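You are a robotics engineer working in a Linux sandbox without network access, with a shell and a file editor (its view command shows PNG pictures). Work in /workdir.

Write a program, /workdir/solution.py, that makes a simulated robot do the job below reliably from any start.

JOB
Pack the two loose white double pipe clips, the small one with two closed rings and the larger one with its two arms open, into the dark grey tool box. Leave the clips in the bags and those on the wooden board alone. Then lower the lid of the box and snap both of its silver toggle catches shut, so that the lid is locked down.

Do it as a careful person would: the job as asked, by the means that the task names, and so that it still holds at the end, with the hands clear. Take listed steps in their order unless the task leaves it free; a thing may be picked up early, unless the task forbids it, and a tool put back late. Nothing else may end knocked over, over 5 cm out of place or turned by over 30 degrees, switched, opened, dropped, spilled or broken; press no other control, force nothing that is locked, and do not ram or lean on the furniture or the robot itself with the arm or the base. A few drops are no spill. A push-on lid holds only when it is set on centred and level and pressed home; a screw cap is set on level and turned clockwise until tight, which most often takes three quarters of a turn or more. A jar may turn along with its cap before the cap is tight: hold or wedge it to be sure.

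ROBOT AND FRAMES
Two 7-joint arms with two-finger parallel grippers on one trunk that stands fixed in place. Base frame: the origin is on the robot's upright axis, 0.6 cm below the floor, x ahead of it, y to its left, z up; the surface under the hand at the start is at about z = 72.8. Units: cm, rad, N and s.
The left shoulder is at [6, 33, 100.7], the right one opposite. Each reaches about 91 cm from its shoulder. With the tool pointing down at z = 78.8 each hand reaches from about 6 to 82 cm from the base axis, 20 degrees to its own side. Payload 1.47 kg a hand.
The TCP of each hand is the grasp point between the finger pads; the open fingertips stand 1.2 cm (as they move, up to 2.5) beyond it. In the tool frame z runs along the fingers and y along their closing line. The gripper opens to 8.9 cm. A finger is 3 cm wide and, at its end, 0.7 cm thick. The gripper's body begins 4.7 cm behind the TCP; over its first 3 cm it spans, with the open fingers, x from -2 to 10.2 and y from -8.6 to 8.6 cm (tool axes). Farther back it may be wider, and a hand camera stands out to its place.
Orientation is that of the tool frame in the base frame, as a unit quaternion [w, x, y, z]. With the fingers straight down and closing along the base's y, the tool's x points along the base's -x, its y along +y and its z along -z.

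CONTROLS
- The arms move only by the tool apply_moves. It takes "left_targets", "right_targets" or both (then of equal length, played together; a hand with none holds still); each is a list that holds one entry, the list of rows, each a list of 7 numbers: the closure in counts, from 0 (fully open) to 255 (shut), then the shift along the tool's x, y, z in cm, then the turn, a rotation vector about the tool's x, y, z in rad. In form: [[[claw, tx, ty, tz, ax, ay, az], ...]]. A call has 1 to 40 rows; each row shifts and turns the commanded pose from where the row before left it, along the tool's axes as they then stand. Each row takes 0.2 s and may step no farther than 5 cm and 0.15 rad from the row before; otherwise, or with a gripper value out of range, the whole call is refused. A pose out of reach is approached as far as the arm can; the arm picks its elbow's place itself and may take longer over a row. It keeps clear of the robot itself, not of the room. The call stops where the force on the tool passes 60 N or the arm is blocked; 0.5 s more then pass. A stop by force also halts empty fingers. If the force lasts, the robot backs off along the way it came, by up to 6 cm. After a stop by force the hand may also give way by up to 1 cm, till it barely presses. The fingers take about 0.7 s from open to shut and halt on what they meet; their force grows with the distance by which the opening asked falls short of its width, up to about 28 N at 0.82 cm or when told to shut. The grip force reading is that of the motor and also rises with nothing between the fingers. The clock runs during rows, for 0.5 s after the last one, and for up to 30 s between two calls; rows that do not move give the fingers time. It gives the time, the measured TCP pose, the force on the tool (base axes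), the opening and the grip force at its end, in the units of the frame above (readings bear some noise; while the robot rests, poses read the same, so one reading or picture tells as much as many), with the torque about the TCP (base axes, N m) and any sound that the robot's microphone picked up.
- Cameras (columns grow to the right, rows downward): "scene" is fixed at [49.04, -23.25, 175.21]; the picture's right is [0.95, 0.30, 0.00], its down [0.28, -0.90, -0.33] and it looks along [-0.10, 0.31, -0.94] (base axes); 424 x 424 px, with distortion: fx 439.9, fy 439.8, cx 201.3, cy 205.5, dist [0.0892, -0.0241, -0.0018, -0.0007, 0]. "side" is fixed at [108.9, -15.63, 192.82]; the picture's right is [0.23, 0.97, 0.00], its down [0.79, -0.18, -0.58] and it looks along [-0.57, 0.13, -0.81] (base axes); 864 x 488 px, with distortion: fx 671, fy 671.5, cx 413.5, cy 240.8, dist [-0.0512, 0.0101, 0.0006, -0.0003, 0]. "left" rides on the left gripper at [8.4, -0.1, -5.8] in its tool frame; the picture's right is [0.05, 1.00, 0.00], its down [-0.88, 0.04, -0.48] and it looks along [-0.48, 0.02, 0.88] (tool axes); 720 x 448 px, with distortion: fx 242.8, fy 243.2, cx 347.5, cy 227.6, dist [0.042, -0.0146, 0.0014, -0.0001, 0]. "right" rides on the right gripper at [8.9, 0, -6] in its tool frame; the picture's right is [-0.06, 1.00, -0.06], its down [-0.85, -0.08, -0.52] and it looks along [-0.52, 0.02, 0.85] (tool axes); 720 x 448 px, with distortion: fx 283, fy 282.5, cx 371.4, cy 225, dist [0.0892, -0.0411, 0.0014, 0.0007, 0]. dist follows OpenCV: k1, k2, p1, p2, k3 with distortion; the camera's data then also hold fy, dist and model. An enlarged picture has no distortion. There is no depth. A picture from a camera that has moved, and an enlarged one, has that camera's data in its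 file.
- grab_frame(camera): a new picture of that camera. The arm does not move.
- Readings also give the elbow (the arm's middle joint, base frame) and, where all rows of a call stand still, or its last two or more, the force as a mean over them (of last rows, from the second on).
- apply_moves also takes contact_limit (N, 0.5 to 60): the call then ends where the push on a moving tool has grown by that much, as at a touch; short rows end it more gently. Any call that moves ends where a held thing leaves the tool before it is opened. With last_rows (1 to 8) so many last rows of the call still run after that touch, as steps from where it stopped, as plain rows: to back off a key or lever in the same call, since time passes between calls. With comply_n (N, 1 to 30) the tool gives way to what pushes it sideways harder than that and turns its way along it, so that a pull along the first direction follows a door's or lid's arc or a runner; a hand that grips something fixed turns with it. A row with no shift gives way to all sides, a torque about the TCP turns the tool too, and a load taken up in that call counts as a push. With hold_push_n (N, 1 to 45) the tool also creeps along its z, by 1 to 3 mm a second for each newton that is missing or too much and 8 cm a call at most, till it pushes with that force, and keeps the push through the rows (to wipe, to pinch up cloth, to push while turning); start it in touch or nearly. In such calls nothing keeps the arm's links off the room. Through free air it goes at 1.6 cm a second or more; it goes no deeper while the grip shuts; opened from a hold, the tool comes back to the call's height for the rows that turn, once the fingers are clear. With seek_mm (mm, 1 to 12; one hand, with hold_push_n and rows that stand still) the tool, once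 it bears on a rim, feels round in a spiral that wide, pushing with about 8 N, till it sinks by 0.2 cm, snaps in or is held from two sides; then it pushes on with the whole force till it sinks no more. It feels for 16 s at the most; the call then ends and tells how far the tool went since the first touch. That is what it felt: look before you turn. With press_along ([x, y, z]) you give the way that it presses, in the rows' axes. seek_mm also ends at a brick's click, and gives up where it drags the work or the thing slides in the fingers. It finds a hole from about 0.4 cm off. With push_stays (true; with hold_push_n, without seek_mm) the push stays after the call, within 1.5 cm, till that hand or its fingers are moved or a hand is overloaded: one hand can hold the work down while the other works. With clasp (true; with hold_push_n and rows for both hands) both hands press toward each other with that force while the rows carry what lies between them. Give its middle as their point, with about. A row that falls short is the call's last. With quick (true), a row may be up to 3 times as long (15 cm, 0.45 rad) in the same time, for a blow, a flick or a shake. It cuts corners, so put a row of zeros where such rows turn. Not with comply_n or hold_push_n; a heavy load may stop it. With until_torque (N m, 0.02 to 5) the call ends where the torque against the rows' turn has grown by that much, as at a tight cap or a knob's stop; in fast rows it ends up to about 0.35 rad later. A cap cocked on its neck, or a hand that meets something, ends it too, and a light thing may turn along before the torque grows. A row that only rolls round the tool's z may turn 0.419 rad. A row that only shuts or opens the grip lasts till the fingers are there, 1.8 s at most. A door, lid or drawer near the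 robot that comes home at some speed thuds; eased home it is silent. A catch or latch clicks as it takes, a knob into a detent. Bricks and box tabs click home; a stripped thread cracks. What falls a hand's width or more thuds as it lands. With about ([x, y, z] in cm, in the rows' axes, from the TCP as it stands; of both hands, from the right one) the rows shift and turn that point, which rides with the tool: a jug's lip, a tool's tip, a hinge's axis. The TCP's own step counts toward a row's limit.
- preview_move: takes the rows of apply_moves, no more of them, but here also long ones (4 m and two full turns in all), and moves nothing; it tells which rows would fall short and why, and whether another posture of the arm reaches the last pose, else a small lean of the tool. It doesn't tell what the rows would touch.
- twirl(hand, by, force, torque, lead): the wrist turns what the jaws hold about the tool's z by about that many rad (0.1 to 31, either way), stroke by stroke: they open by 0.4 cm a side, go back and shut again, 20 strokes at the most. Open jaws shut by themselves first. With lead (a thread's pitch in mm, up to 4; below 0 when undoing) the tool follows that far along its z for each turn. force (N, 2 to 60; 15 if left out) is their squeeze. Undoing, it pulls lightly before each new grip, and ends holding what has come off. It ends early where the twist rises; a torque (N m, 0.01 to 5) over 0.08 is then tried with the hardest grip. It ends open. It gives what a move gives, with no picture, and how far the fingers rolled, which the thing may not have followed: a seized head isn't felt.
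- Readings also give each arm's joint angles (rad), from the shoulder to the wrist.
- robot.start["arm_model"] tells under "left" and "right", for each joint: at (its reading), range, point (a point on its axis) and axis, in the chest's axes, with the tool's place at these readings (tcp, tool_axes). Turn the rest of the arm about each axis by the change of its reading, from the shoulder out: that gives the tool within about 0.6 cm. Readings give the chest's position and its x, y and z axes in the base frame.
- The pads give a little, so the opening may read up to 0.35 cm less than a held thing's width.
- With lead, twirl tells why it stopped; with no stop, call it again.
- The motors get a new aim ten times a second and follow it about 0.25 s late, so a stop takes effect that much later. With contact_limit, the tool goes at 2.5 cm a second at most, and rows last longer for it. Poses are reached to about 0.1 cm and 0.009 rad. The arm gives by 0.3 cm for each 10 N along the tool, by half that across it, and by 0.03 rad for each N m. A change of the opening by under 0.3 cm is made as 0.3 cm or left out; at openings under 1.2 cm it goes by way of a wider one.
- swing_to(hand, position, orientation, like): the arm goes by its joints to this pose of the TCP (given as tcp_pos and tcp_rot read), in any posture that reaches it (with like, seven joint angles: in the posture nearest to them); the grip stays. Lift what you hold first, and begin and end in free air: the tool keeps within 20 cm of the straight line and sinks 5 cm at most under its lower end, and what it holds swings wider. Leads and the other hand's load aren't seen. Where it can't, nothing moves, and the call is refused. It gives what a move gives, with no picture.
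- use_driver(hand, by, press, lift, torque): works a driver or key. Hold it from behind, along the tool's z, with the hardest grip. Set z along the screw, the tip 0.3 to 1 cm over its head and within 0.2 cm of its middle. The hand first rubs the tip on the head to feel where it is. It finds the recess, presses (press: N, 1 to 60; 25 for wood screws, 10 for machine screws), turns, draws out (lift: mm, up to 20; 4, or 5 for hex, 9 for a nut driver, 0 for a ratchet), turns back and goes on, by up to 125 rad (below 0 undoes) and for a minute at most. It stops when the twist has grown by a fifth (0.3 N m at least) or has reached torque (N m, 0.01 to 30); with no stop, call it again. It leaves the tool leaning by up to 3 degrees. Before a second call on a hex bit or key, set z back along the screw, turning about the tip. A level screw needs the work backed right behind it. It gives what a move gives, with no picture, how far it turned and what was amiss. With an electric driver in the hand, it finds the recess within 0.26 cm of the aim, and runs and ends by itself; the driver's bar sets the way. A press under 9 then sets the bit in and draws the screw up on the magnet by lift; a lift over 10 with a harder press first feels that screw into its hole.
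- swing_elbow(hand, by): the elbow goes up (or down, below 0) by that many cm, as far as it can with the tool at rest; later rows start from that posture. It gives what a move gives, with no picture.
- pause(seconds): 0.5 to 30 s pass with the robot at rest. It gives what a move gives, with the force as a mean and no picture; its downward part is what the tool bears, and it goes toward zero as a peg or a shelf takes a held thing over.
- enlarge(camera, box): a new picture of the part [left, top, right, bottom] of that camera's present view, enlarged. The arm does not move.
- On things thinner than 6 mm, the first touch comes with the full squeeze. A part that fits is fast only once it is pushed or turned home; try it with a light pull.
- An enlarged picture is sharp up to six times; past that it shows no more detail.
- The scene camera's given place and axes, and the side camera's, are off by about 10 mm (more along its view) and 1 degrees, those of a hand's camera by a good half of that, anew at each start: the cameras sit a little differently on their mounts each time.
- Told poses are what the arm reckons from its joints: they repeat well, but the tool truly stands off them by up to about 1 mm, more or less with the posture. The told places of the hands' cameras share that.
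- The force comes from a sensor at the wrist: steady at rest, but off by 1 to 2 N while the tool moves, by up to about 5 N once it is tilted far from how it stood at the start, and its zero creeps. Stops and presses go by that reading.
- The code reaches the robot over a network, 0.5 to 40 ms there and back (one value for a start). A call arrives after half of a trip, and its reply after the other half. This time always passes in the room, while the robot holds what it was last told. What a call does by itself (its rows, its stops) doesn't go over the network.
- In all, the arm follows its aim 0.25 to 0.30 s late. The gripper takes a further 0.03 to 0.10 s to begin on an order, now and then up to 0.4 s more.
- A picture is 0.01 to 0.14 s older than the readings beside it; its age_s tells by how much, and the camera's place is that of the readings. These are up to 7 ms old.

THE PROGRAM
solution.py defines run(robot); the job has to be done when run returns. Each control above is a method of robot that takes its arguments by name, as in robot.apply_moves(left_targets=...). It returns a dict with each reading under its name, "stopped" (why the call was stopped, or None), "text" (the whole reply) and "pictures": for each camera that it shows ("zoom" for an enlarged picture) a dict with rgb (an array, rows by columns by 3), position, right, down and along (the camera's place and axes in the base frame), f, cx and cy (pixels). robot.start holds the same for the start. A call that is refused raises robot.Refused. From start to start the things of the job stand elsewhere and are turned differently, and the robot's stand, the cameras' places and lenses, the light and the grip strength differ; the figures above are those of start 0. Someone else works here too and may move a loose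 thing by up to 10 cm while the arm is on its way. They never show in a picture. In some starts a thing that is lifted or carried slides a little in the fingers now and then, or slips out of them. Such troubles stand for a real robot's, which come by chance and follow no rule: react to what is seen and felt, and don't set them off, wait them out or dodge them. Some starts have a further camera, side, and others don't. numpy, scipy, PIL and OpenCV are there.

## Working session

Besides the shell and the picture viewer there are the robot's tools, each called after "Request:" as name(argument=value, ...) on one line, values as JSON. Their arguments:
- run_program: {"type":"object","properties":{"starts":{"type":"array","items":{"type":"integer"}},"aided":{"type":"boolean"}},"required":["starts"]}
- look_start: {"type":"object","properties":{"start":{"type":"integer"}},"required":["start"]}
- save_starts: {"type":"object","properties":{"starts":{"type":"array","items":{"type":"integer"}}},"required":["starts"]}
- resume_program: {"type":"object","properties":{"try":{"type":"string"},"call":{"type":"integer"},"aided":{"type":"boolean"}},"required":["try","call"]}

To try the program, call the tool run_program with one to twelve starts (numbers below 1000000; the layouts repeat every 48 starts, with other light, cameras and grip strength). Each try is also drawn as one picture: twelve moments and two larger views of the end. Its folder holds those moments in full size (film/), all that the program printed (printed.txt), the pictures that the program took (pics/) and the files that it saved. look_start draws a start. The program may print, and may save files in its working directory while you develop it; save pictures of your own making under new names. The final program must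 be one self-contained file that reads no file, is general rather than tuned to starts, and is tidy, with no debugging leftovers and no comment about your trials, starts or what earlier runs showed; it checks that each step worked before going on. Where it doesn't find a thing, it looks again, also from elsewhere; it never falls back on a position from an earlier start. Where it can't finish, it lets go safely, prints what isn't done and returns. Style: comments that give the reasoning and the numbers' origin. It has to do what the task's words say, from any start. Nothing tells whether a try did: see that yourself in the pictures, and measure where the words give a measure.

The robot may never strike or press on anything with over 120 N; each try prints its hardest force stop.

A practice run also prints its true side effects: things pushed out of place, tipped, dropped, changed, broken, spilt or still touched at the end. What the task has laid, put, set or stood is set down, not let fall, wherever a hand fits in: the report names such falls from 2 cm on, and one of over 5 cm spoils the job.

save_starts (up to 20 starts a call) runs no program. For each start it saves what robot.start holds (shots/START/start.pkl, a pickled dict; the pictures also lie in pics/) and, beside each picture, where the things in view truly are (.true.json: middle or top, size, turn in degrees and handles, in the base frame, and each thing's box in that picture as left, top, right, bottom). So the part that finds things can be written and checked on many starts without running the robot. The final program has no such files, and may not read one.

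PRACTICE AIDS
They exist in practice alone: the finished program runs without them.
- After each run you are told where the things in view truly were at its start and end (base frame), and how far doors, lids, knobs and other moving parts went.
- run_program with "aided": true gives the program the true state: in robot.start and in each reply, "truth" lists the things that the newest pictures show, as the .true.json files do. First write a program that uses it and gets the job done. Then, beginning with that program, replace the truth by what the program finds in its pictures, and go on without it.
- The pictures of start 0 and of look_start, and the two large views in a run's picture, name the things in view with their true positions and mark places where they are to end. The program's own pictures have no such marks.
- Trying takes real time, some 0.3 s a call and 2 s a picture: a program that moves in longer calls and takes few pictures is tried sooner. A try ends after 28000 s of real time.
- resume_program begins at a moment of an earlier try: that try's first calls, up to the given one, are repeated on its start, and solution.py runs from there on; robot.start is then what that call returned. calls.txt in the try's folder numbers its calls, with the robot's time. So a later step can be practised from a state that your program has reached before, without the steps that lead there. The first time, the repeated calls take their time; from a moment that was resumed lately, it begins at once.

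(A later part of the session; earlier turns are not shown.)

```bash
cd /workdir && ls && wc -l src/*.py && cat dev/build.py && cat src/10_motion.py src/20_camera.py
```

```text
dev
pics
runs
shots
solution.py
src
start0
  439 src/10_motion.py
  125 src/20_camera.py
  227 src/30_box.py
  131 src/40_clips.py
  213 src/50_holds.py
  515 src/60_job.py
 1650 total
import glob,types,sys
def source(extra=()):
    return ''.join(open(f).read() for f in sorted(glob.glob('/workdir/src/*.py'))+list(extra))
def module():
    open('/tmp/sol.py','w').write(source()); sys.path.insert(0,'/tmp'); import sol; return sol
if __name__=='__main__':
    open('/workdir/solution.py','w').write(source(sys.argv[1:]))
import itertools

import cv2
import numpy as np
from scipy.optimize import least_squares

UP = np.array([0.0, 0.0, 1.0])


class Setback(Exception):
    """A step did not work out; the caller may look again and retry."""


# --------------------------------------------------------------------------- geometry
# A pose is (position, rotation matrix with the tool's axes as columns).
# A block is (middle, axes as columns, half sizes). A ball is a row [x, y, z, radius].

def unit(v):
    return np.asarray(v, float) / np.linalg.norm(v)


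def heading(angle):
    return np.array([np.cos(angle), np.sin(angle), 0.0])


def bearing(v):
    return np.arctan2(v[1], v[0])


def turn(vector):
    return cv2.Rodrigues(np.asarray(vector, float))[0]


def turn_vector(matrix):
    return cv2.Rodrigues(np.ascontiguousarray(matrix))[0].ravel()


def frame(z, x):
    """Tool axes with the fingers along z and the camera's side as near to x as can be."""
    z = unit(z)
    x = unit(x - np.dot(x, z) * z)
    return np.column_stack([x, np.cross(z, x), z])


def shifted(pose, by):
    return pose[0] + by, pose[1]


def backed(pose, distance):
    return shifted(pose, -distance * pose[1][:, 2])


def line(*poses, step=4.0):
    """Poses along straight legs, one per row and without the first; a row may go 5 cm and 0.15 rad."""
    path = []
    for (p0, R0), (p1, R1) in zip(poses, poses[1:]):
        vector = turn_vector(R0.T @ R1)
        rows = int(max(np.linalg.norm(p1 - p0) / step, np.linalg.norm(vector) / 0.14)) + 1
        path += [(p0 + (p1 - p0) * t, R0 @ turn(vector * t)) for t in np.arange(1, rows + 1) / rows]
    return path


def nearest(path, pose):
    return int(np.argmin([np.linalg.norm(p - pose[0]) for p, _ in path]))


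def block(origin, axes, *spans):
    """The block that covers a (from, to) span along each of the axes, counted from the origin."""
    spans = np.array(spans, float)
    return origin + axes @ spans.mean(axis=1), axes, np.abs(spans[:, 1] - spans[:, 0]) / 2


def placed(balls, pose):
    """Balls given in the tool's frame, in the base frame."""
    return np.column_stack([balls[:, :3] @ pose[1].T + pose[0], balls[:, 3]])


def gap_to_blocks(balls, blocks):
    if not blocks:
        return np.inf
    middles, axes, halves = (np.array(part) for part in zip(*blocks))
    out = np.abs((balls[None, :, :3] - middles[:, None]) @ axes) - halves[:, None]
    distance = np.linalg.norm(np.maximum(out, 0), axis=2) + np.minimum(out.max(axis=2), 0)
    return (distance - balls[:, 3]).min()


def gap_between(balls, others):
    distance = np.linalg.norm(balls[:, None, :3] - others[None, :, :3], axis=2)
    return (distance - balls[:, 3:] - others[:, 3]).min()


# --------------------------------------------------------------------------- the robot's shape
FULL_OPENING = 8.9
WRIST_TO_TCP = 24.7     # along the tool's z, from the arm model
WRIST_REACH = 73.0      # from the shoulder, likewise
# The plate that carries both arms, and the mast between them, measured in the side camera's picture.
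TRUNK = [block(np.zeros(3), np.eye(3), (-14, 17), (-46, 46), (60, 75)),
         block(np.zeros(3), np.eye(3), (-14, -7), (-3, 3), (60, 220))]


def fingertip(opening):
    """How far the fingertips stand beyond the TCP: they swing forward as the linkage shuts."""
    return float(np.interp(opening, [2.2, 4.4, 6.7, FULL_OPENING], [2.5, 2.35, 1.95, 1.2]))


def hand_balls(pose, opening):
    """The fingers and the rest of the hand as two sets of balls, measured from pictures of its profile."""
    tip, pad = fingertip(opening), opening / 2
    knuckle = np.interp(opening, [0, FULL_OPENING], [4.6, 7.9])
    knuckle_z = -np.interp(opening, [0, 4.4, FULL_OPENING], [3.9, 4.8, 6.7])
    fingers, body = [], [(0, 0, -16.5, 4.2), (9.4, 0, -7.2, 2.3), (5.8, 0, -10, 1.0)]
    for side in (-1, 1):
        fingers += [(x, side * (pad + 0.35), tip - 0.4, 0.4) for x in (-1.15, 0, 1.15)]
        fingers += [(x, side * (pad + 0.6), tip - back, 0.6) for x in (-0.95, 0.95) for back in (1.9, 3.2)]
        body += [(x, side * (pad + 1.0), tip - 4.7, 0.9) for x in (-0.7, 0.7)]
        body += [(0, side * knuckle, knuckle_z, 0.9),
                 (0, side * (pad + 1 + knuckle) / 2, (tip - 4.7 + knuckle_z) / 2, 1.0)]
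        body += [(x, side * y, -5.8, 1.4) for x in (-1.3, 1.3) for y in (1.3, 3.9)]
        body += [(x, side * 2.8, -8.5, 2.4) for x in (-0.7, 0.7)]
        body += [(0, side * 1.5, -12, 3.6), (0, side * 4.2, -16.5, 1.2)]
        body += [(-4.3, side * 0.6, z, 1.5) for z in (-9.3, -10.9)]
    return placed(np.array(fingers), pose), placed(np.array(body), pose)


class Chain:
    """Kinematics of one arm, from robot.start["arm_model"]."""

    def __init__(self, start, hand):
        model = start["arm_model"][hand]
        axes, origin = np.array(start["chest axes"], float), np.array(start["chest position"], float)
        self.zero = np.array(model["at"])
        self.points = np.array(model["point"]) @ axes + origin
        self.axes = np.array([unit(axis) for axis in np.array(model["axis"]) @ axes])
        self.tool = np.array(model["tcp"]) @ axes + origin, turn(turn_vector((np.array(model["tool_axes"]) @ axes).T))
        self.shoulder = self.points[0]
        # Plans stay 0.1 rad inside each range. The elbow also keeps off full stretch (0.4 rad by the
        # model), and neither it nor the wrist folds so far that the arm would meet itself.
        low, high = np.array(model["range"]).T
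        self.low = np.maximum(low + 0.1, [-9, -1.7, -9, 0.6, -9, -9, -9])
        self.high = np.minimum(high - 0.1, [9, 1.7, 9, 2.85, 9, 2.5, 9])

    def forward(self, q):
        """The tool's pose, and a point and the axis of each joint."""
        R, t = np.eye(3), np.zeros(3)
        points, axes = np.empty((7, 3)), np.empty((7, 3))
        for i, change in enumerate(q - self.zero):
            points[i], axes[i] = R @ self.points[i] + t, R @ self.axes[i]
            R = R @ turn(self.axes[i] * change)
            t = points[i] - R @ self.points[i]
        return (R @ self.tool[0] + t, R @ self.tool[1]), points, axes

    def track(self, q, pose, free=1.0, rounds=12):
        """The joints after the least motion from q to the pose, as the controller does it; None if out of reach."""
        for _ in range(rounds):
            (p, R), points, axes = self.forward(q)
            error = np.r_[(pose[0] - p) / 30, turn_vector(pose[1] @ R.T)]    # 30 cm weigh as much as 1 rad
            if np.linalg.norm(error) < 2e-3:
                return q
            J = np.vstack([np.cross(axes, p - points).T / 30, axes.T]) * free
            change = J.T @ np.linalg.solve(J @ J.T + 5e-4 * np.eye(6), error)
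            q = q + change * min(1.0, 0.3 / np.abs(change).max())
        return None

    def folded(self, angle):
        """A posture with the hand high up and drawn in, pointing down, at this bearing from the shoulder."""
        return np.array([angle * np.sign(self.axes[0, 2]), -0.7, 0, 1.55, 0, 2.0, 0])

    def elbow_up(self, pose):
        """The posture for a pose with the elbow straight above the arm (joint 3 at zero), or None."""
        p, R = pose
        wrist = p - WRIST_TO_TCP * R[:, 2] - self.shoulder
        if np.linalg.norm(wrist) > WRIST_REACH:
            return None
        q = self.folded(bearing(wrist)) + [0, 0.7, 0, 0.2, 0, -0.8, 0]
        p0, R0 = self.forward(q)[0]
        # Tilt and roll are blended in apart, so that the last joint takes the short way from its middle.
        tilt = np.cross(R0[:, 2], R[:, 2])
        tilt *= np.arccos(np.clip(R0[:, 2] @ R[:, 2], -1, 1)) / max(np.linalg.norm(tilt), 1e-9)
        roll = turn_vector((turn(tilt) @ R0).T @ R)
        for t in (0.25, 0.5, 0.75, 1.0):
            q = self.track(q, (p0 + (p - p0) * t, turn(tilt * t) @ R0 @ turn(roll * t)),
                           free=np.array([1, 1, 0, 1, 1, 1, 1]), rounds=20)
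            if q is None:
                return None
        q[6] = (q[6] + np.pi) % (2 * np.pi) - np.pi
        return q if self.slack(q) > 0 else None

    def slack(self, q):
        return min((q - self.low).min(), (self.high - q).min())

    def balls(self, q):
        """Column with upper arm, and forearm with wrist. The links bulge sideways at elbow and wrist."""
        (p, R), points, axes = self.forward(q)
        shoulder, elbow, wrist = points[1], points[3], points[5]
        along = axes[4] * np.sign(axes[4] @ (wrist - elbow))
        upper = [[*(shoulder - UP * drop), 7.0] for drop in (10, 20)]
        upper += [[*(shoulder + (elbow - shoulder) * t), 8.5] for t in (0, 0.33, 0.67, 1)]
        fore = [[*(wrist - along * back), 5.5] for back in (18, 24, 30)]
        fore += [[*(wrist - along * back + axes[5] * side), 4.8] for back in (0, 6, 12) for side in (-4, 4)]
        fore += [[*(p - R[:, 2] * back), 4.8] for back in (21, 25.5)]
        return np.array(upper), np.array(fore)


class Leg:
    """A stretch of a planned move: its poses, the opening meanwhile, and what to keep how far off."""

    def __init__(self, path, opening, blocks, margin, touched=()):
        self.path, self.opening, self.margin = path, opening, margin
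        self.blocks = list(blocks)
        self.touched = list(touched)    # blocks that the fingers, but nothing else, may touch


def poses_of(legs):
    return [pose for leg in legs for pose in leg.path]


class Arm:
    """Moves one arm, and plans its moves beforehand, because the controller does not keep off the room."""

    def __init__(self, robot, hand, readings):
        self.robot, self.hand = robot, hand
        self.readings = readings    # shared by both arms, as each call reports on both
        self.chain = Chain(robot.start, hand)
        self.pose = self.measured    # the pose from which the next rows count
        self.asked = FULL_OPENING
        self.grasp = None    # how it holds a clip, if it does
        self.other = None
        self.spacing = 2.7    # from the other arm; it grows if the controller's guard still steps in
        self.heard = ""
        self.chance = np.random.default_rng(0)

    @property
    def measured(self):
        w, *v = self.readings[self.hand + "_tcp_rot"]
        sine = max(np.linalg.norm(v), 1e-9)
        return (np.array(self.readings[self.hand + "_tcp_pos"], float),
                turn(np.array(v) / sine * 2 * np.arctan2(sine, w)))

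    @property
    def joints(self):
        return np.array(self.readings[self.hand + "_joint angles"], float)

    @property
    def opening(self):
        return self.readings[self.hand + "_opening"]

    @property
    def force(self):
        return np.array(self.readings[self.hand + "_force"], float)

    def balls(self):
        return np.vstack([*self.chain.balls(self.joints), *hand_balls(self.measured, self.opening)])

    # ---- moving

    def rows(self, path, openings):
        return [[int(round(255 * np.clip(1 - opening / FULL_OPENING, 0, 1))),
                 *(R0.T @ (p1 - p0)).tolist(), *turn_vector(R0.T @ R1).tolist()]
                for (p0, R0), (p1, R1), opening in zip([self.pose] + path, path, openings)]

    def follow(self, path, openings=None, **options):
        """Play the poses, one per row. Returns why the move was stopped, or None."""
        if openings is None:
            openings = [self.asked] * len(path)
        rows, stopped = self.rows(path, openings), None
        while rows and not stopped:
            reply = self.robot.apply_moves(**{self.hand + "_targets": [rows[:40]]}, **options)
            self.readings.update(reply)
            self.heard += str(reply.get("heard") or "")
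            stopped, rows = reply["stopped"], rows[40:]
        self.asked = openings[-1]
        if stopped and "other arm" in stopped:
            self.spacing = self.other.spacing = self.spacing + 1
        # Counting on from the measured place keeps errors from adding up. The rows' axes are the commanded ones,
        # unless the hand is turned off them by more than its 0.01 rad of play.
        p, R = self.measured
        self.pose = p, R if stopped or not self.is_at((p, path[-1][1]), 0.13) else path[-1][1]
        return stopped

    def is_at(self, pose, within):
        """Whether the hand is within so many cm of the pose; a turn counts by its effect 12 cm away."""
        p, R = self.measured
        return max(np.linalg.norm(p - pose[0]), 12 * np.linalg.norm(turn_vector(R.T @ pose[1]))) < within

    def move(self, path, within=0.9, **options):
        """Follow a path that has to be free, and check that the hand got to its end."""
        stopped = self.follow(path, **options)
        if stopped or not self.is_at(path[-1], within):
            raise Setback(f"the {self.hand} hand did not get to its aim ({stopped or 'it fell short'})")

    def grip(self, opening):
        self.follow([self.pose], [opening])
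        return self.opening

    def feel(self, pose, way, careful, slow, limit=4.0):
        """Go along the way through the pose until a touch. Returns how far short of it that came, or None.

        The last cm (careful) are watched for a touch, and those around the pose (slow) are crept, as a stop
        acts 0.25 s late. The limit in N lies above the 2 N by which the reading is off while moving.
        """
        first, second, last = (shifted(pose, way * distance) for distance in (-careful, -slow, min(slow, 1.5)))
        if (first[0] - self.pose[0]) @ way > 0.5 and self.follow(line(self.pose, first, step=2.5)):
            return None
        stopped = self.follow(line(self.pose, second, step=0.5) + line(second, last, step=0.12), contact_limit=limit)
        return (pose[0] - self.measured[0]) @ way if stopped and "force" in stopped else None

    def bear_down(self, force):
        """Press down, and keep that up until this hand is moved again.

        Giving way, the arm also pushes outward, so the press leans a little toward its shoulder.
        """
        p, R = self.pose
        way = unit(-UP - 0.1 * heading(bearing(p - self.chain.shoulder)))
        self.follow([self.pose] * 5, hold_push_n=force, push_stays=True, press_along=(way @ R).tolist())
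        if self.force @ UP < force / 2:
            raise Setback(f"the {self.hand} hand could not press down")

    def ease_off(self, pose):
        """Go to a free pose after a push. The first try falls short by as much as the arm had given way."""
        for _ in range(2):
            if not self.is_at(pose, 0.3):
                self.follow(line(self.pose, pose, step=2.0))

    def raise_elbow(self, blocks):
        """Least-motion tracking lets the elbow wander sideways; bring it back up where there is room."""
        best = self.chain.elbow_up(self.pose)
        if best is None:
            return
        sag = self.chain.forward(best)[1][3, 2] - self.chain.forward(self.joints)[1][3, 2]
        postures = [self.joints + (best - self.joints) * t for t in (0.33, 0.67, 1)]
        if sag > 1.5 and all(gap_to_blocks(np.vstack(self.chain.balls(q)), blocks) > 1 for q in postures):
            try:
                self.readings.update(self.robot.swing_elbow(hand=self.hand, by=float(min(sag, 20))))
            except self.robot.Refused:
                pass    # the plans start from the measured posture either way

    # ---- planning

    def room(self, q, pose, leg, others):
        """The least gap in cm between this arm and anything that it must not touch."""
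        upper, fore = self.chain.balls(q)
        fingers, body = hand_balls(pose, leg.opening)
        if self.grasp:
            body = np.vstack([body, placed(self.grasp.load, pose)])
        outer = np.vstack([fore, body, fingers])
        # The controller holds a distance of its own from the robot's parts, about 2 cm.
        own = min(gap_between(np.vstack([upper, outer]), others) - self.spacing,
                  gap_between(np.vstack([body, fingers]), upper) - 2, gap_to_blocks(outer, TRUNK) - 2)
        return min(gap_to_blocks(np.vstack([upper[3:], fore, body]), leg.blocks + leg.touched),
                   gap_to_blocks(fingers, leg.blocks), own + leg.margin)

    def rehearse(self, q, legs, others, allowed=np.inf):
        """Play the legs on the model. Gives the last posture, or None if they cannot be done.

        A move that begins in a tight place may keep the gap that it has there (allowed) until it is out.
        """
        for leg in legs:
            for pose in leg.path:
                before, q = q, self.chain.track(q, pose)
                # A joint that leaps within one row means a singular posture.
                if q is None or np.abs(q - before).max() > 0.5:
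                    return None
                room, slack = self.room(q, pose, leg, others), self.chain.slack(q)
                if room < min(leg.margin, allowed) or slack < min(0, self.chain.slack(before)):
                    return None
                allowed = max(allowed, room - 0.2)
        return q

    def ways(self, goal):
        """Paths from here to the goal: direct, over the top, by way of a drawn-in arm, and last by chance detours."""
        def swing(q0, q1):
            count = int(np.abs(q1 - q0).max() / 0.02) + 2
            return [self.chain.forward(q0 + (q1 - q0) * t)[0] for t in np.linspace(0, 1, count)]

        def thinned(poses):
            kept = [poses[0]]
            for pose, after in zip(poses[1:], poses[2:]):
                if len(line(kept[-1], after)) > 1:
                    kept.append(pose)
            return line(self.pose, *kept[1:], goal)

        top = max(self.pose[0][2], goal[0][2])
        ends = []
        for height in (None, top, top + 8, top + 16, top + 26):
            first, last = (pose if height is None else shifted(pose, UP * (height - pose[0][2]))
                           for pose in (self.pose, goal))
            q0, q1 = self.chain.track(self.joints, first, rounds=30), self.chain.elbow_up(last)
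            if q0 is not None and q1 is not None:
                ends.append((line(self.pose, first), q0, q1, line(last, goal)))
                turning = swing(q0, q1)
                straight = [(p, R) for p, (_, R) in zip(np.linspace(first[0], last[0], len(turning)), turning)]
                for middle in (straight, turning):
                    yield thinned([self.pose] + ends[-1][0] + middle + ends[-1][3])
        for (rise, q0, _, _), (_, _, q1, sink) in itertools.product(ends[::2], repeat=2):
            outward = np.sign(self.chain.shoulder[1])
            for angle in (0.0, 0.6 * outward, -0.6 * outward):
                via = self.chain.folded(angle)
                yield thinned([self.pose] + rise + swing(q0, via) + swing(via, q1) + sink)
        for rise, q0, q1, sink in ends[:1] * 24 + ends[1:] * 4:
            via = (q0 + q1) / 2 + self.chance.normal(0, [0.4, 0.4, 0, 0.4, 0.4, 0.4, 0.4])
            yield thinned([self.pose] + rise + swing(q0, via) + swing(via, q1) + sink)

    def route(self, goal, blocks, then=()):
        """A path to the goal that keeps 1.5 cm off the blocks and leaves a posture fit for the legs after it."""
        arrival, others = Leg([goal], self.opening, blocks, 1.5), self.other.balls()
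        if not self.can_do(goal, [arrival, *then], others):
            return None
        allowed, refusals = self.room(self.joints, self.pose, arrival, others) - 0.2, 0
        for path in self.ways(goal):
            arrived = self.rehearse(self.joints, [Leg(path, self.opening, blocks, 1.5)], others, allowed)
            if arrived is not None and self.rehearse(arrived, then, others) is not None:
                if self.accepts(path, poses_of(then)):
                    return path
                refusals += 1
                if refusals == 3:    # then it is the goal that the controller objects to
                    break
        return None

    def accepts(self, *paths):
        """Whether the controller would follow the paths in full; they are thinned to the 40 rows that it takes."""
        poses = [pose for path in paths for pose in path[::-(len(path) // 20 + 1)][::-1]]
        reply = self.robot.preview_move(**{self.hand + "_targets": [self.rows(poses, [self.asked] * len(poses))]})
        return "fall short" not in reply["text"]

    def can_do(self, begin, legs, others=None):
        """Whether the legs can be done when begun elbow up; by default, with the other arm out of the way."""
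        if others is None:
            others = self.other.balls()[:3]    # its fixed column
        q = self.chain.elbow_up(begin)
        return q is not None and self.rehearse(q, legs, others) is not None

    def swept(self, begin, legs, only_last=False):
        """The balls that arm and hand fill along legs which they can do."""
        q, balls = self.chain.elbow_up(begin), []
        for leg in legs:
            for pose in leg.path:
                q = self.chain.track(q, pose)
                balls.append(np.vstack([*self.chain.balls(q), *hand_balls(pose, leg.opening)]))
        return balls[-1] if only_last else np.vstack(balls[::6] + balls[-1:])


# --------------------------------------------------------------------------- cameras

class Camera:
    """A hand's camera: its told place on the tool, and the error of that place as far as it is known."""

    def __init__(self, picture, pose):
        p, R = pose
        self.offset = R.T @ (np.array(picture["position"]) - p)
        self.axes = R.T @ np.column_stack([picture["right"], picture["down"], picture["along"]])
        self.f, self.centre = picture["f"], np.array([picture["cx"], picture["cy"]])
        self.size = np.array(picture["rgb"].shape[1::-1])
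        # The fingers fill the bottom of the picture, so the free view's middle lies above the picture's.
        self.sight = frame(self.axes[:, 2] - 0.15 * self.axes[:, 1], np.array([1.0, 0.0, 0.0]))
        self.error = np.zeros(6)    # a shift and a turn, in the camera's axes


class View:
    """An enlarged (hence undistorted) picture of a hand's camera."""

    def __init__(self, picture, camera, hidden_by=()):
        self.rgb, self.camera = np.ascontiguousarray(picture["rgb"]), camera
        self.f, self.centre = picture["f"], np.array([picture["cx"], picture["cy"]])
        self.told = (np.array(picture["position"], float),
                     np.column_stack([picture["right"], picture["down"], picture["along"]]))
        self.place(camera.error)
        # The robot's own parts, as balls, are masked out.
        self.free = np.ones(self.rgb.shape[:2], np.uint8)
        for ball in hidden_by:
            depth = (ball[:3] - self.eye) @ self.axes[:, 2]
            if depth > ball[3] + 0.5:
                radius = self.f * (ball[3] + 0.3) * np.linalg.norm(ball[:3] - self.eye) / depth ** 2
                cv2.circle(self.free, self.project(ball[:3]).astype(int).tolist(), int(radius), 0, -1)

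    def place(self, error):
        eye, axes = self.told
        self.eye, self.axes = eye + axes @ error[:3], axes @ turn(error[3:])

    def project(self, points):
        local = (points - self.eye) @ self.axes
        return np.clip(self.centre + self.f * local[..., :2] / np.maximum(local[..., 2:], 1e-3), -3e4, 3e4)

    def sample(self, image, pixels):
        """The image's values at a two-dimensional array of pixels; zero outside."""
        return cv2.remap(image, pixels.astype(np.float32), None, cv2.INTER_LINEAR)

    def colours(self, points):
        """The colours at a grid of points, and which of them are in sight."""
        pixels = self.project(points)
        return self.sample(self.rgb, pixels), self.sample(self.free * 255, pixels) == 255


def level_grid(xs, ys, z, cell):
    """Points on a level plane; rows run along y and columns along x."""
    x, y = np.meshgrid(np.arange(*xs, cell), np.arange(*ys, cell))
    return np.dstack([x, y, np.full(x.shape, z)])


def landmarks(view):
    """Distinct spots, as directions in the camera's axes with their descriptors.

    They are taken from the picture as it would look straight down, where the table's grain is alike in all views.
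    """
    cell = 1 / 300    # about one pixel of the unenlarged camera
    rays = level_grid((-1, 1), (-1.5, 1.5), -1.0, cell)
    rgb, seen = view.colours(view.eye + rays)
    grey = cv2.createCLAHE(2.5, (8, 8)).apply(cv2.cvtColor(rgb, cv2.COLOR_RGB2GRAY))
    sift = cv2.SIFT_create(2500, contrastThreshold=0.012, enable_precise_upscale=True)
    spots = {spot.pt: spot.size for spot in sift.detect(grey, cv2.erode(seen.astype(np.uint8), np.ones((11, 11))))}
    spots, descriptors = sift.compute(grey, [cv2.KeyPoint(x, y, size, 0) for (x, y), size in spots.items()])
    if len(spots) < 2:
        return np.zeros((2, 3)), np.zeros((2, 128), np.float32)
    return (rays[0, 0] + np.array([(*spot.pt, 0) for spot in spots]) * cell) @ view.axes, descriptors


def calibrate(views, touched=None):
    """Correct the cameras' places until the rays to matching spots meet. Returns the table's height, or None."""
    cameras = list(dict.fromkeys(view.camera for view in views))
    spots = [landmarks(view) for view in views]
    pairs, rays = [], []
    for i, j in itertools.combinations(range(len(views)), 2):
        if np.linalg.norm(views[i].eye - views[j].eye) > 8:    # a shorter base tells too little depth
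            for best, second in cv2.BFMatcher().knnMatch(spots[i][1], spots[j][1], k=2):
                if best.distance < 0.75 * second.distance:
                    pairs.append((i, j))
                    rays.append((unit(spots[i][0][best.queryIdx]), unit(spots[j][0][best.trainIdx])))
    if len(pairs) < 100:
        return None
    pairs, rays = np.array(pairs), np.array(rays)

    def meet(errors):
        """For each pair of rays: by how many mrad they miss each other, and the height where they pass."""
        for view in views:
            view.place(errors.reshape(-1, 6)[cameras.index(view.camera)])
        eyes = np.array([view.eye for view in views])[pairs]
        ways = np.einsum("nkij,nkj->nki", np.array([view.axes for view in views])[pairs], rays)
        base, normal = eyes[:, 1] - eyes[:, 0], np.cross(ways[:, 0], ways[:, 1])
        planes = np.cross(base[:, None], ways)
        miss = 1e3 * np.sum(base * normal, axis=1) / np.sqrt(np.sum(planes ** 2, axis=(1, 2)))
        distance = np.sum(planes[:, 1] * normal, axis=1) / np.sum(normal ** 2, axis=1)
        return miss, eyes[:, 0, 2] + distance * ways[:, 0, 2]

    def misfit(errors):
        miss, heights = meet(errors)
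        # The cameras' error along their view shows only weakly in the pictures; a touched height settles it.
        off_level = 0 if on_table is None or touched is None else heights[on_table].mean() - touched
        return np.r_[miss / np.sqrt(1 + np.abs(miss) / (limit / 4)), 2 * errors / spread, 300 * off_level]

    spread = np.tile([0.5, 0.5, 0.7, 0.01, 0.01, 0.01], len(cameras))    # the stated error of the cameras' places
    errors, on_table = np.concatenate([camera.error for camera in cameras]), None
    for limit in (50, 10, 3, 3):    # false matches are weeded out as the fit tightens; a pixel is about 3 mrad
        miss, heights = meet(errors)
        good = np.abs(miss) < limit
        pairs, rays = pairs[good], rays[good]
        if limit < 10:
            # The table is the level at which most spots lie, within the arms' working range.
            near = np.abs(heights[good, None] - np.arange(50, 105, 0.1)) < 0.3
            on_table = near[:, near.sum(axis=0).argmax()]
            if on_table.sum() < 30:
                return None
        errors = least_squares(misfit, errors, x_scale=spread).x
    for camera, error in zip(cameras, errors.reshape(-1, 6)):
        camera.error = error
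    return float(np.median(meet(errors)[1][on_table]))
```

```bash
cd /workdir && cat src/30_box.py src/40_clips.py
```

```text
# --------------------------------------------------------------------------- the tool box
LID_OPEN = np.radians(105)    # the lid's and the levers' end stops, from pictures of the box
LEVER_OPEN = np.radians(80)
LID_DOWN = 0.3    # below this angle no finger fits under the lid, and what is left is done by pressing
BOX_LIKELY, BOX_CERTAIN = 0.55, 0.7    # shares of the model's edges that show: a true fit has about 0.85


class Box:
    """The box's shape. Its proportions were measured in close pictures; length and height vary apart.

    Its axes: along (the length), back (toward the hinge) and up. The lid's: lengthwise, out (from the hinge
    to its front edge) and top (out of its outer face). A side is +1 or -1, along the length.
    """

    def __init__(self, values, table):
        self.values, self.table = np.array(values, float), table
        x, y, yaw, self.length, self.height, self.lid = self.values
        self.foot = np.array([x, y, table])
        self.back, self.along = heading(yaw), heading(yaw - np.pi / 2)
        self.axes = np.column_stack([self.along, self.back, UP])
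        self.half_width, self.lid_width, self.lid_height = 0.26 * self.length, 0.525 * self.length, 0.435 * self.height
        self.hinge = self.at(0, 0.265 * self.length, self.height)
        self.floor = table + 0.42
        self.lever_length, self.lever_width = 0.41 * self.height, 0.085 * self.length

    def at(self, along, back, up):
        return self.foot + self.axes @ (along, back, up)

    def with_lid(self, angle):
        return Box([*self.values[:5], angle], self.table)

    @property
    def lid_axes(self):
        cos, sin = np.cos(self.lid), np.sin(self.lid)
        return np.column_stack([-self.along, UP * sin - self.back * cos, UP * cos + self.back * sin])

    def pivot(self, side):
        return self.at(side * 0.28 * self.length, -0.266 * self.length, 0.792 * self.height)

    def lever(self, angle):
        """The direction of a catch's lever, which stands upright when shut."""
        return UP * np.cos(angle) - self.back * np.sin(angle)

    def body_block(self):
        half = self.length / 2
        return block(self.foot, self.axes, (-half, half), (-self.half_width, self.half_width), (0, self.height - 0.1))

    def lid_block(self):
        half = self.length / 2
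        return block(self.hinge, self.lid_axes, (-half, half), (0.01 * half, self.lid_width), (0, self.lid_height))

    def lid_blocks(self):
        """The lid with its carrying handle, and the lip and the two keepers on its front."""
        length, origin, axes = self.length, self.hinge, self.lid_axes
        front = (self.lid_width, 0.545 * length), (-0.11 * self.height, 0.2 * self.height)
        return [self.lid_block(), block(origin, axes, (-0.33 * length, 0.33 * length), *front),
                block(origin, axes, (-0.21 * length, 0.21 * length), (0.23 * length, 0.3 * length),
                      (self.lid_height, self.lid_height + 3.5))]

    def lever_block(self, side):
        """All the room that a catch's lever may take, wherever it stands."""
        half, reach = self.lever_width / 2, self.lever_length + 0.2
        return block(self.pivot(side), self.axes, (-half, half), (-reach, 0), (-0.3, reach))

    def blocks(self, hollow=False):
        body = [self.body_block()]
        if hollow:
            long, wide, high = np.array([-1, 1]) * self.length / 2, np.array([-1, 1]) * self.half_width, (0, self.height)
            body = [block(self.foot, self.axes, (end, end * 0.97), wide, high) for end in long]
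            body += [block(self.foot, self.axes, long, (side, side * 0.94), high) for side in wide]
        return body + self.lid_blocks() + [self.lever_block(-1), self.lever_block(1)]

    def covers(self, point):
        along, back, _ = (point - self.foot) @ self.axes
        return abs(along) < self.length / 2 and abs(back) < self.half_width

    def agrees_with(self, other):
        return np.abs(self.edges() - other.edges()).max() < 1.0    # fits from poor viewpoints scatter by 0.7 cm

    def edges(self):
        """Pieces of the straight edges as pairs of points: a quarter each for bottom, rim, lid's rim and top.

        In pictures open rims show 0.7 % of the length inside the outline, the rounded bottom and top 1.2 %.
        """
        pieces, marks = [], (np.linspace(-0.88, 0.88, 7), np.linspace(-0.78, 0.78, 4))
        wall = 0.007 if self.lid > LID_DOWN else 0
        for (middle, axes, half), rim in ((self.body_block(), 1), (self.lid_block(), -1)):
            for level, side in itertools.product((-1, 1), repeat=2):
                inset = self.length * np.array((wall, wall, 0) if level == rim else (0.012, 0.012, 0.005))
                ends = [[(t, side, level) for t in pair] for pair in zip(marks[0], marks[0][1:])]
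                ends += [[(side, t, level) for t in pair] for pair in zip(marks[1], marks[1][1:])]
                pieces.append(middle + np.array(ends) * (half - inset) @ axes.T)
        return np.vstack(pieces)


def hidden(points, eye, blocks, inset=0.3):
    """Which points lie behind one of the blocks (made smaller by the inset), as seen from the eye."""
    behind = np.zeros(points.shape[:-1], bool)
    for middle, axes, half in blocks:
        start, way = (eye - middle) @ axes, (points - eye) @ axes + 1e-9
        bounds = np.stack([(inset - half - start) / way, (half - inset - start) / way])
        enter, leave = bounds.min(axis=0).max(axis=-1), bounds.max(axis=0).min(axis=-1)
        behind |= (enter < leave) & (enter < 1) & (leave > 0)
    return behind


def rim_candidates(views, table):
    """Places where the open box may stand: rectangles at rim height that are dark inside on all four sides."""
    cell, found = 0.5, []
    for height in (11.0, 12.7, 14.4):
        grid = level_grid((-15, 125), (-60, 80), table + height, cell)
        total, count = np.full(grid.shape[:2], 0.1 * np.log(100)), np.full(grid.shape[:2], 0.1)
        for view in views:
            rgb, seen = view.colours(grid)
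            total += seen * np.log(np.clip(rgb.max(axis=2), 0, 110) + 15.0)
            count += seen
        size = len(grid)
        for degrees in range(0, 180, 3):
            spin = cv2.getRotationMatrix2D((size / 2, size / 2), degrees, 1)
            light, sighted = (cv2.warpAffine(part.astype(np.float32), spin, (size, size))
                              for part in (total / count, count > 0.6 * len(views)))
            for length in np.arange(32, 51, 2.0):
                spans, score = (0.52 * length / cell, length / cell), sighted
                for axis, band in ((1, (3, int(spans[1]))), (0, (int(spans[0]), 3))):
                    mean = cv2.blur(light, band)
                    step = np.roll(mean, -2, axis) - np.roll(mean, 2, axis)
                    for side in (-1, 1):
                        score = score * np.maximum(side * np.roll(step, -side * round(spans[1 - axis] / 2), axis), 0)
                row, column = np.unravel_index(score.argmax(), score.shape)
                x, y = grid[0, 0, :2] + cell * cv2.invertAffineTransform(spin) @ (column, row, 1)
                found.append((score.max(), x, y, np.radians(degrees), length, height))
    kept = []
    for _, *place in sorted(found, reverse=True):
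        if all(np.hypot(place[0] - other[0], place[1] - other[1]) > 4 for other in kept):
            kept.append(place)
    return kept[:3]


def edge_marks(box, view, reach):
    """Where the picture has the box's edges, sought within reach (cm) of where the model has them.

    Gives the numbers of the pieces in sight, their normals and places along these in pixels, and their contrast.
    """
    pieces = box.edges()
    ends = view.project(pieces)
    depth = (pieces.mean(axis=1) - view.eye) @ view.axes[:, 2]
    tangent = ends[:, 1] - ends[:, 0]
    # The lid's rounded top edges show only on its outline, where the sight line goes on past them.
    sighted = pieces.copy()
    sighted[-len(pieces) // 4:] += 0.1 * (pieces[-len(pieces) // 4:] - view.eye)
    seen = (view.sample(view.free, ends).all(axis=1) & (depth > 8) & (np.linalg.norm(tangent, axis=1) > 5)
            & ~hidden(sighted, view.eye, (box.body_block(), box.lid_block()), 0.015 * box.length).any(axis=1))
    if box.lid < LID_DOWN:    # catches, keepers and lip break up the shut box's front edges
        seen &= (pieces.mean(axis=1) - box.foot) @ box.back > -0.9 * box.half_width
    if not seen.any():
        return np.zeros(0, int), np.zeros((0, 2)), np.zeros(0), np.zeros(0)
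    ends, tangent, pixels_per_cm = ends[seen], tangent[seen], view.f / depth[seen]
    normal = tangent[:, ::-1] * (1, -1) / np.linalg.norm(tangent, axis=1, keepdims=True)
    offsets = np.arange(-reach - 0.3, reach + 0.31, 0.05)
    pixels = (ends[:, None, None, 0] + np.linspace(0, 1, 12)[:, None, None] * tangent[:, None, None]
              + offsets[:, None] * (normal * pixels_per_cm[:, None])[:, None, None])
    profile = view.sample(view.rgb, pixels.reshape(-1, len(offsets), 2)).reshape(*pixels.shape[:3], 3).mean(axis=1)
    # The root evens out the contrast of dark and of bright edges.
    profile = cv2.GaussianBlur(np.sqrt(profile), (9, 1), 1.5)
    slope = np.linalg.norm(profile[:, 8:-4] - profile[:, 4:-8], axis=2)
    slope *= view.sample(view.free, pixels[:, 6, 12:]) * view.sample(view.free, pixels[:, 6, :-12])
    best = (slope * np.exp(-(offsets[6:-6] / reach) ** 2)).argmax(axis=1)
    places = np.sum(ends.mean(axis=1) * normal, axis=1) + offsets[6:-6][best] * pixels_per_cm
    return np.flatnonzero(seen), normal, places, slope[np.arange(len(best)), best]


def fit_box(box, views, leeway, reaches=(2.5, 1.6, 1.0, 0.6, 0.6)):
    """Draw the model's edges onto the pictures'; leeway says how far each value may be off.

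    Returns the box and the share of its edges in sight that the pictures bear out.
    """
    first, leeway = box.values, np.array(leeway)

    def misses(steps):
        middles = Box(first + steps * leeway, box.table).edges().mean(axis=1)
        return np.concatenate([(np.sum(view.project(middles[numbers]) * normal, axis=1) - places)
                               * ((middles[numbers] - view.eye) @ view.axes[:, 2]) / view.f
                               for view, (numbers, normal, places, _) in zip(views, marks)])

    steps = np.zeros(6)
    for reach in reaches:
        marks = [edge_marks(box, view, reach) for view in views]
        weight = np.clip(np.concatenate([mark[3] for mark in marks]) / 1.5, 0, 1)    # the wood's grain gives about 0.4
        if len(weight) < 8:
            return box, 0.0
        cap = reach / 3    # a mark that is farther off than this is likely another thing's edge
        steps = least_squares(lambda s: np.r_[weight * cap * np.arctan(misses(s) / cap), 0.05 * s], steps, max_nfev=8).x
        box = Box(first + steps * leeway, box.table)
    # A few pieces may match by chance; a fair view of the box has 28 or more.
    return box, float(np.sum(weight * (np.abs(misses(steps)) < 0.3)) / max(len(weight), 28))


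def best_fit(fits, views):
    """The fit with most edges borne out beyond chance (0.4). By its share alone, a lid put out of sight might win."""
    return max(fits, key=lambda fit: (fit[1] - 0.4) * sum(len(edge_marks(fit[0], view, 0.6)[0]) for view in views))


def find_open_box(views, table):
    """The best fit among the likely places, with the hinge on either long side and the lid more or less open."""
    fits = [fit_box(Box([x, y, yaw + flip, length + 1.5, height, lid], table), views, (2, 2, 0.1, 3, 2, 0.1))
            for x, y, yaw, length, height in rim_candidates(views, table)
            for flip in (0, np.pi) for lid in LID_OPEN - np.radians([0, 12, 24, 36])]
    return best_fit(fits, views)


def refit_box(box, views, search):
    """Fit a box of known size anew: as it was, and with search also at other lid angles and up to 12 cm away."""
    def fit_from(place, lid):
        lid, play = (0, 0.001) if lid < LID_DOWN else (lid, 0.15)
        return fit_box(Box([*(box.values[:3] + place), box.length, box.height, lid], box.table), views,
                       (2, 2, 0.1, 0.01, 0.01, play))

    here = [(0, 0, 0)]
    around = [(x, y, yaw) for x in range(-12, 13, 4) for y in range(-12, 13, 4) for yaw in (-0.5, -0.25, 0, 0.25, 0.5)
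              if np.hypot(x, y) < 13]
    best = fit_from(here[0], box.lid)
    for places, lids in ((here, np.linspace(0, LID_OPEN, 11)), (around, [box.lid]), (around, {0} - {round(box.lid, 2)})):
        if search and best[1] < BOX_CERTAIN:
            best = best_fit([best] + [fit_from(place, lid) for place in places for lid in lids], views)
    return best


# --------------------------------------------------------------------------- the clips
# Outlines traced from close pictures, in hundredths of the clip's length; "half" is mirrored to the other side.
# "lengths" spans the sizes in cm, with a margin. "grips" are the places along the clip where the pads bear
# with their faces: between the small clip's rings, a pad's edges would wedge in.
CLIPS = {
    "small": dict(half=[(0, -22), (51, -22), (51, -13), (45, 10), (50, 12), (48, 17), (41, 19), (30, 23), (20, 20),
                        (14, 11), (13, 0), (6, -10), (0, -10)],
                  pockets=[[(9, -18), (45, -18), (43, -4), (30, -8), (17, -3), (9, -12)]],
                  holes=[(30, 7, 11)], arms=[], lengths=(5.3, 7.4), grips=(-30, 30)),
    "large": dict(half=[(0, -21), (50, -21), (50, -11), (45, 16), (40, 17), (39, 0), (30, -9), (20, -9), (10, 2),
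                        (12, 20), (7, 20), (5, 3), (0, 3)],
                  pockets=[], holes=[], lengths=(5.7, 7.9), grips=(0,),
                  arms=[[(-43, 17), (-51, 25), (-54, 35), (-53, 44), (-48, 51)],
                        [(42, 17), (46, 25), (46, 35), (41, 45), (33, 50)]]),
}
CLIP_THICKNESS = 0.23    # of the length
CLIP_WIDTH = 0.43
LYING = ("flat", "flipped")
ATTITUDES = (*LYING, "upright")    # a clip that has fallen may stand on its foot or its arms
# Scores: from close by, a lying clip has over 0.8, one in a poor place about 0.6, and other things up to 0.65.
CLIP_POSSIBLE, CLIP_LIKELY, CLIP_CERTAIN = 0.5, 0.62, 0.74
PALE = 70    # the blue value that parts white things from the wood and from the box


def silhouette(kind, attitude):
    """A clip as seen from above, 100 pixels long and with a rim of background, and the pixel of its middle."""
    shape, middle = CLIPS[kind], np.array([70, 70])
    image = np.zeros((141, 141), np.float32)
    if attitude == "upright":
        image[59:82, 20:121] = 1
    else:
        cv2.fillPoly(image, [shape["half"] + middle], 1)
        for pocket in shape["pockets"]:
            cv2.fillPoly(image, [pocket + middle], 0.65)
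        for x, y, radius in shape["holes"]:
            cv2.circle(image, (x, y) + middle, radius, 0, -1)
        image = np.maximum(image, image[:, ::-1])
        for arm in shape["arms"]:
            cv2.polylines(image, [arm * np.array((-1 if attitude == "flipped" else 1, 1)) + middle], False, 1, 5)
    x, y, width, height = cv2.boundingRect(np.uint8(image > 0))
    return image[y - 11:y + height + 11, x - 11:x + width + 11], middle - (x - 11, y - 11)


class Clip:
    """A sighting of a clip. Its axes: along its length, and across, from its foot to its rings or arms."""

    def __init__(self, kind, attitude, middle, yaw, length, likeness, contrast):
        self.kind, self.attitude, self.middle, self.length = kind, attitude, middle, length
        self.along, self.across = heading(yaw), heading(yaw + np.pi / 2)
        self.likeness, self.contrast = likeness, contrast
        # Loose clips lie on dark wood. Film or the pale board behind a clip makes its ground over half as light.
        self.score = likeness * np.interp(contrast, [0.45, 0.65], [0.5, 1])

    def agrees_with(self, earlier):
        """Whether this sighting, made slantwise along the clip, confirms one from above."""
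        shift = self.middle - earlier.middle
        if earlier.attitude == "upright" or earlier.score < CLIP_CERTAIN:    # its height is unknown
            return abs(shift @ earlier.across) < 1.5
        return self.score > CLIP_POSSIBLE and np.linalg.norm(shift) < 0.9 and abs(self.along @ earlier.across) < 0.2


def match_clips(view, kind, around, radius, fine, attitudes):
    """The best places for a clip within the radius around a point of the surface that it lies on, best first."""
    cell, step, sizes = (0.1, 5, 7) if fine else (0.25, 10, 3)
    grid = around + level_grid((-radius - 5, radius + 5), (-radius - 5, radius + 5), 1.3, cell)
    rgb, seen = view.colours(grid)
    white, size, found = rgb.min(axis=2).astype(np.float32), len(grid), []    # wood has next to no blue
    # No part of a clip is 3.2 cm thick. What is, such as the pale floor beyond the table's edge, is taken out.
    slim = cv2.morphologyEx(white, cv2.MORPH_TOPHAT, cv2.getStructuringElement(cv2.MORPH_ELLIPSE, [int(3.2 / cell) | 1] * 2))
    patterns = []
    for attitude, length in itertools.product(attitudes, np.linspace(*CLIPS[kind]["lengths"], 2 * sizes + 1)[1::2]):
        if attitude != "flipped" or CLIPS[kind]["arms"]:
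            (image, middle), scale = silhouette(kind, attitude), length / 100 / cell
            image = cv2.resize(image, None, fx=scale, fy=scale, interpolation=cv2.INTER_AREA)
            patterns.append((attitude, length, image, (middle + 0.5) * scale - 0.5))
    for degrees in range(0, 360, step):
        spin = cv2.getRotationMatrix2D((size / 2, size / 2), degrees, 1)
        spun_white, spun_slim = (cv2.warpAffine(image, spin, (size, size)) for image in (white, slim))
        for attitude, length, image, middle in patterns:
            _, likeness, _, (x, y) = cv2.minMaxLoc(cv2.matchTemplate(spun_slim, image, cv2.TM_CCOEFF_NORMED))
            patch = spun_white[y:y + image.shape[0], x:x + image.shape[1]]
            contrast = 1 - (np.median(patch[image < 0.1]) + 1) / (np.median(patch[image > 0.8]) + 1)
            place = grid[0, 0, :2] + cell * cv2.invertAffineTransform(spin) @ (*(middle + (x, y)), 1)
            found.append(Clip(kind, attitude, np.r_[place, around[2]], np.radians(degrees), length, likeness, contrast))
    return best_apart(found)


def best_apart(clips):
    kept = []
    for clip in sorted(clips, key=lambda clip: -clip.score):
        if all(np.linalg.norm(clip.middle - other.middle) > 4 for other in kept):
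            kept.append(clip)
    return kept


def newcomer(before, now, table, known):
    """The place, off the known ones, where something pale has turned up between two pictures from one viewpoint."""
    cell = 0.25
    grid = level_grid((25, 90), (-75, 75), table + 1.3, cell)
    (old, seen_before), (new, seen_now) = before.colours(grid), now.colours(grid)
    fresh = seen_before & seen_now & (new[..., 2] > 1.8 * cv2.dilate(old[..., 2], np.ones((3, 3))) + 20)
    for place in known:
        fresh &= np.linalg.norm(grid - place, axis=2) > 5
    area = cv2.GaussianBlur(np.float32(fresh), (0, 0), 2.0 / cell) * 2 * np.pi * 2.0 ** 2    # within about 2 cm
    return grid.reshape(-1, 3)[area.argmax()] if area.max() > 2.0 else None    # a clip gives 5 square cm or more


def free_ground(view, clip):
    """A function that gives, for points, how far they are from anything else that lies on the table near the clip."""
    cell = 0.2
    grid = clip.middle + level_grid((-14, 14), (-14, 14), 1.0, cell)
    rgb, seen = view.colours(grid)
    red, blue = (cv2.blur(rgb[..., channel].astype(np.float32), (3, 3)) for channel in (0, 2))
    wood = seen & (blue < 0.62 * red)
    # The pale floor beyond the table's edge is no obstacle: it lies outside the hull of the wood.
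    table = np.zeros(wood.shape, np.uint8)
    if wood.any():
        cv2.fillConvexPoly(table, cv2.convexHull(cv2.findNonZero(np.uint8(wood))), 1)
    along, across = ((grid - clip.middle) @ axis / clip.length for axis in (clip.along, clip.across))
    itself = (np.abs(along) < 0.66) & (across > -0.32) & (across < (0.62 if CLIPS[clip.kind]["arms"] else 0.33))
    things = seen & ~wood & (blue > PALE) & ~itself & (cv2.erode(table, np.ones((5, 5))) > 0)
    things = cv2.morphologyEx(np.uint8(things), cv2.MORPH_OPEN, np.ones((3, 3)))
    distance = np.minimum(cell * cv2.distanceTransform(1 - things, cv2.DIST_L2, 5), 20)

    def gap(points):
        columns, rows = np.clip(np.rint((points[:, :2] - grid[0, 0, :2]) / cell).astype(int), 0, len(grid) - 1).T
        return distance[rows, columns]

    return gap
```

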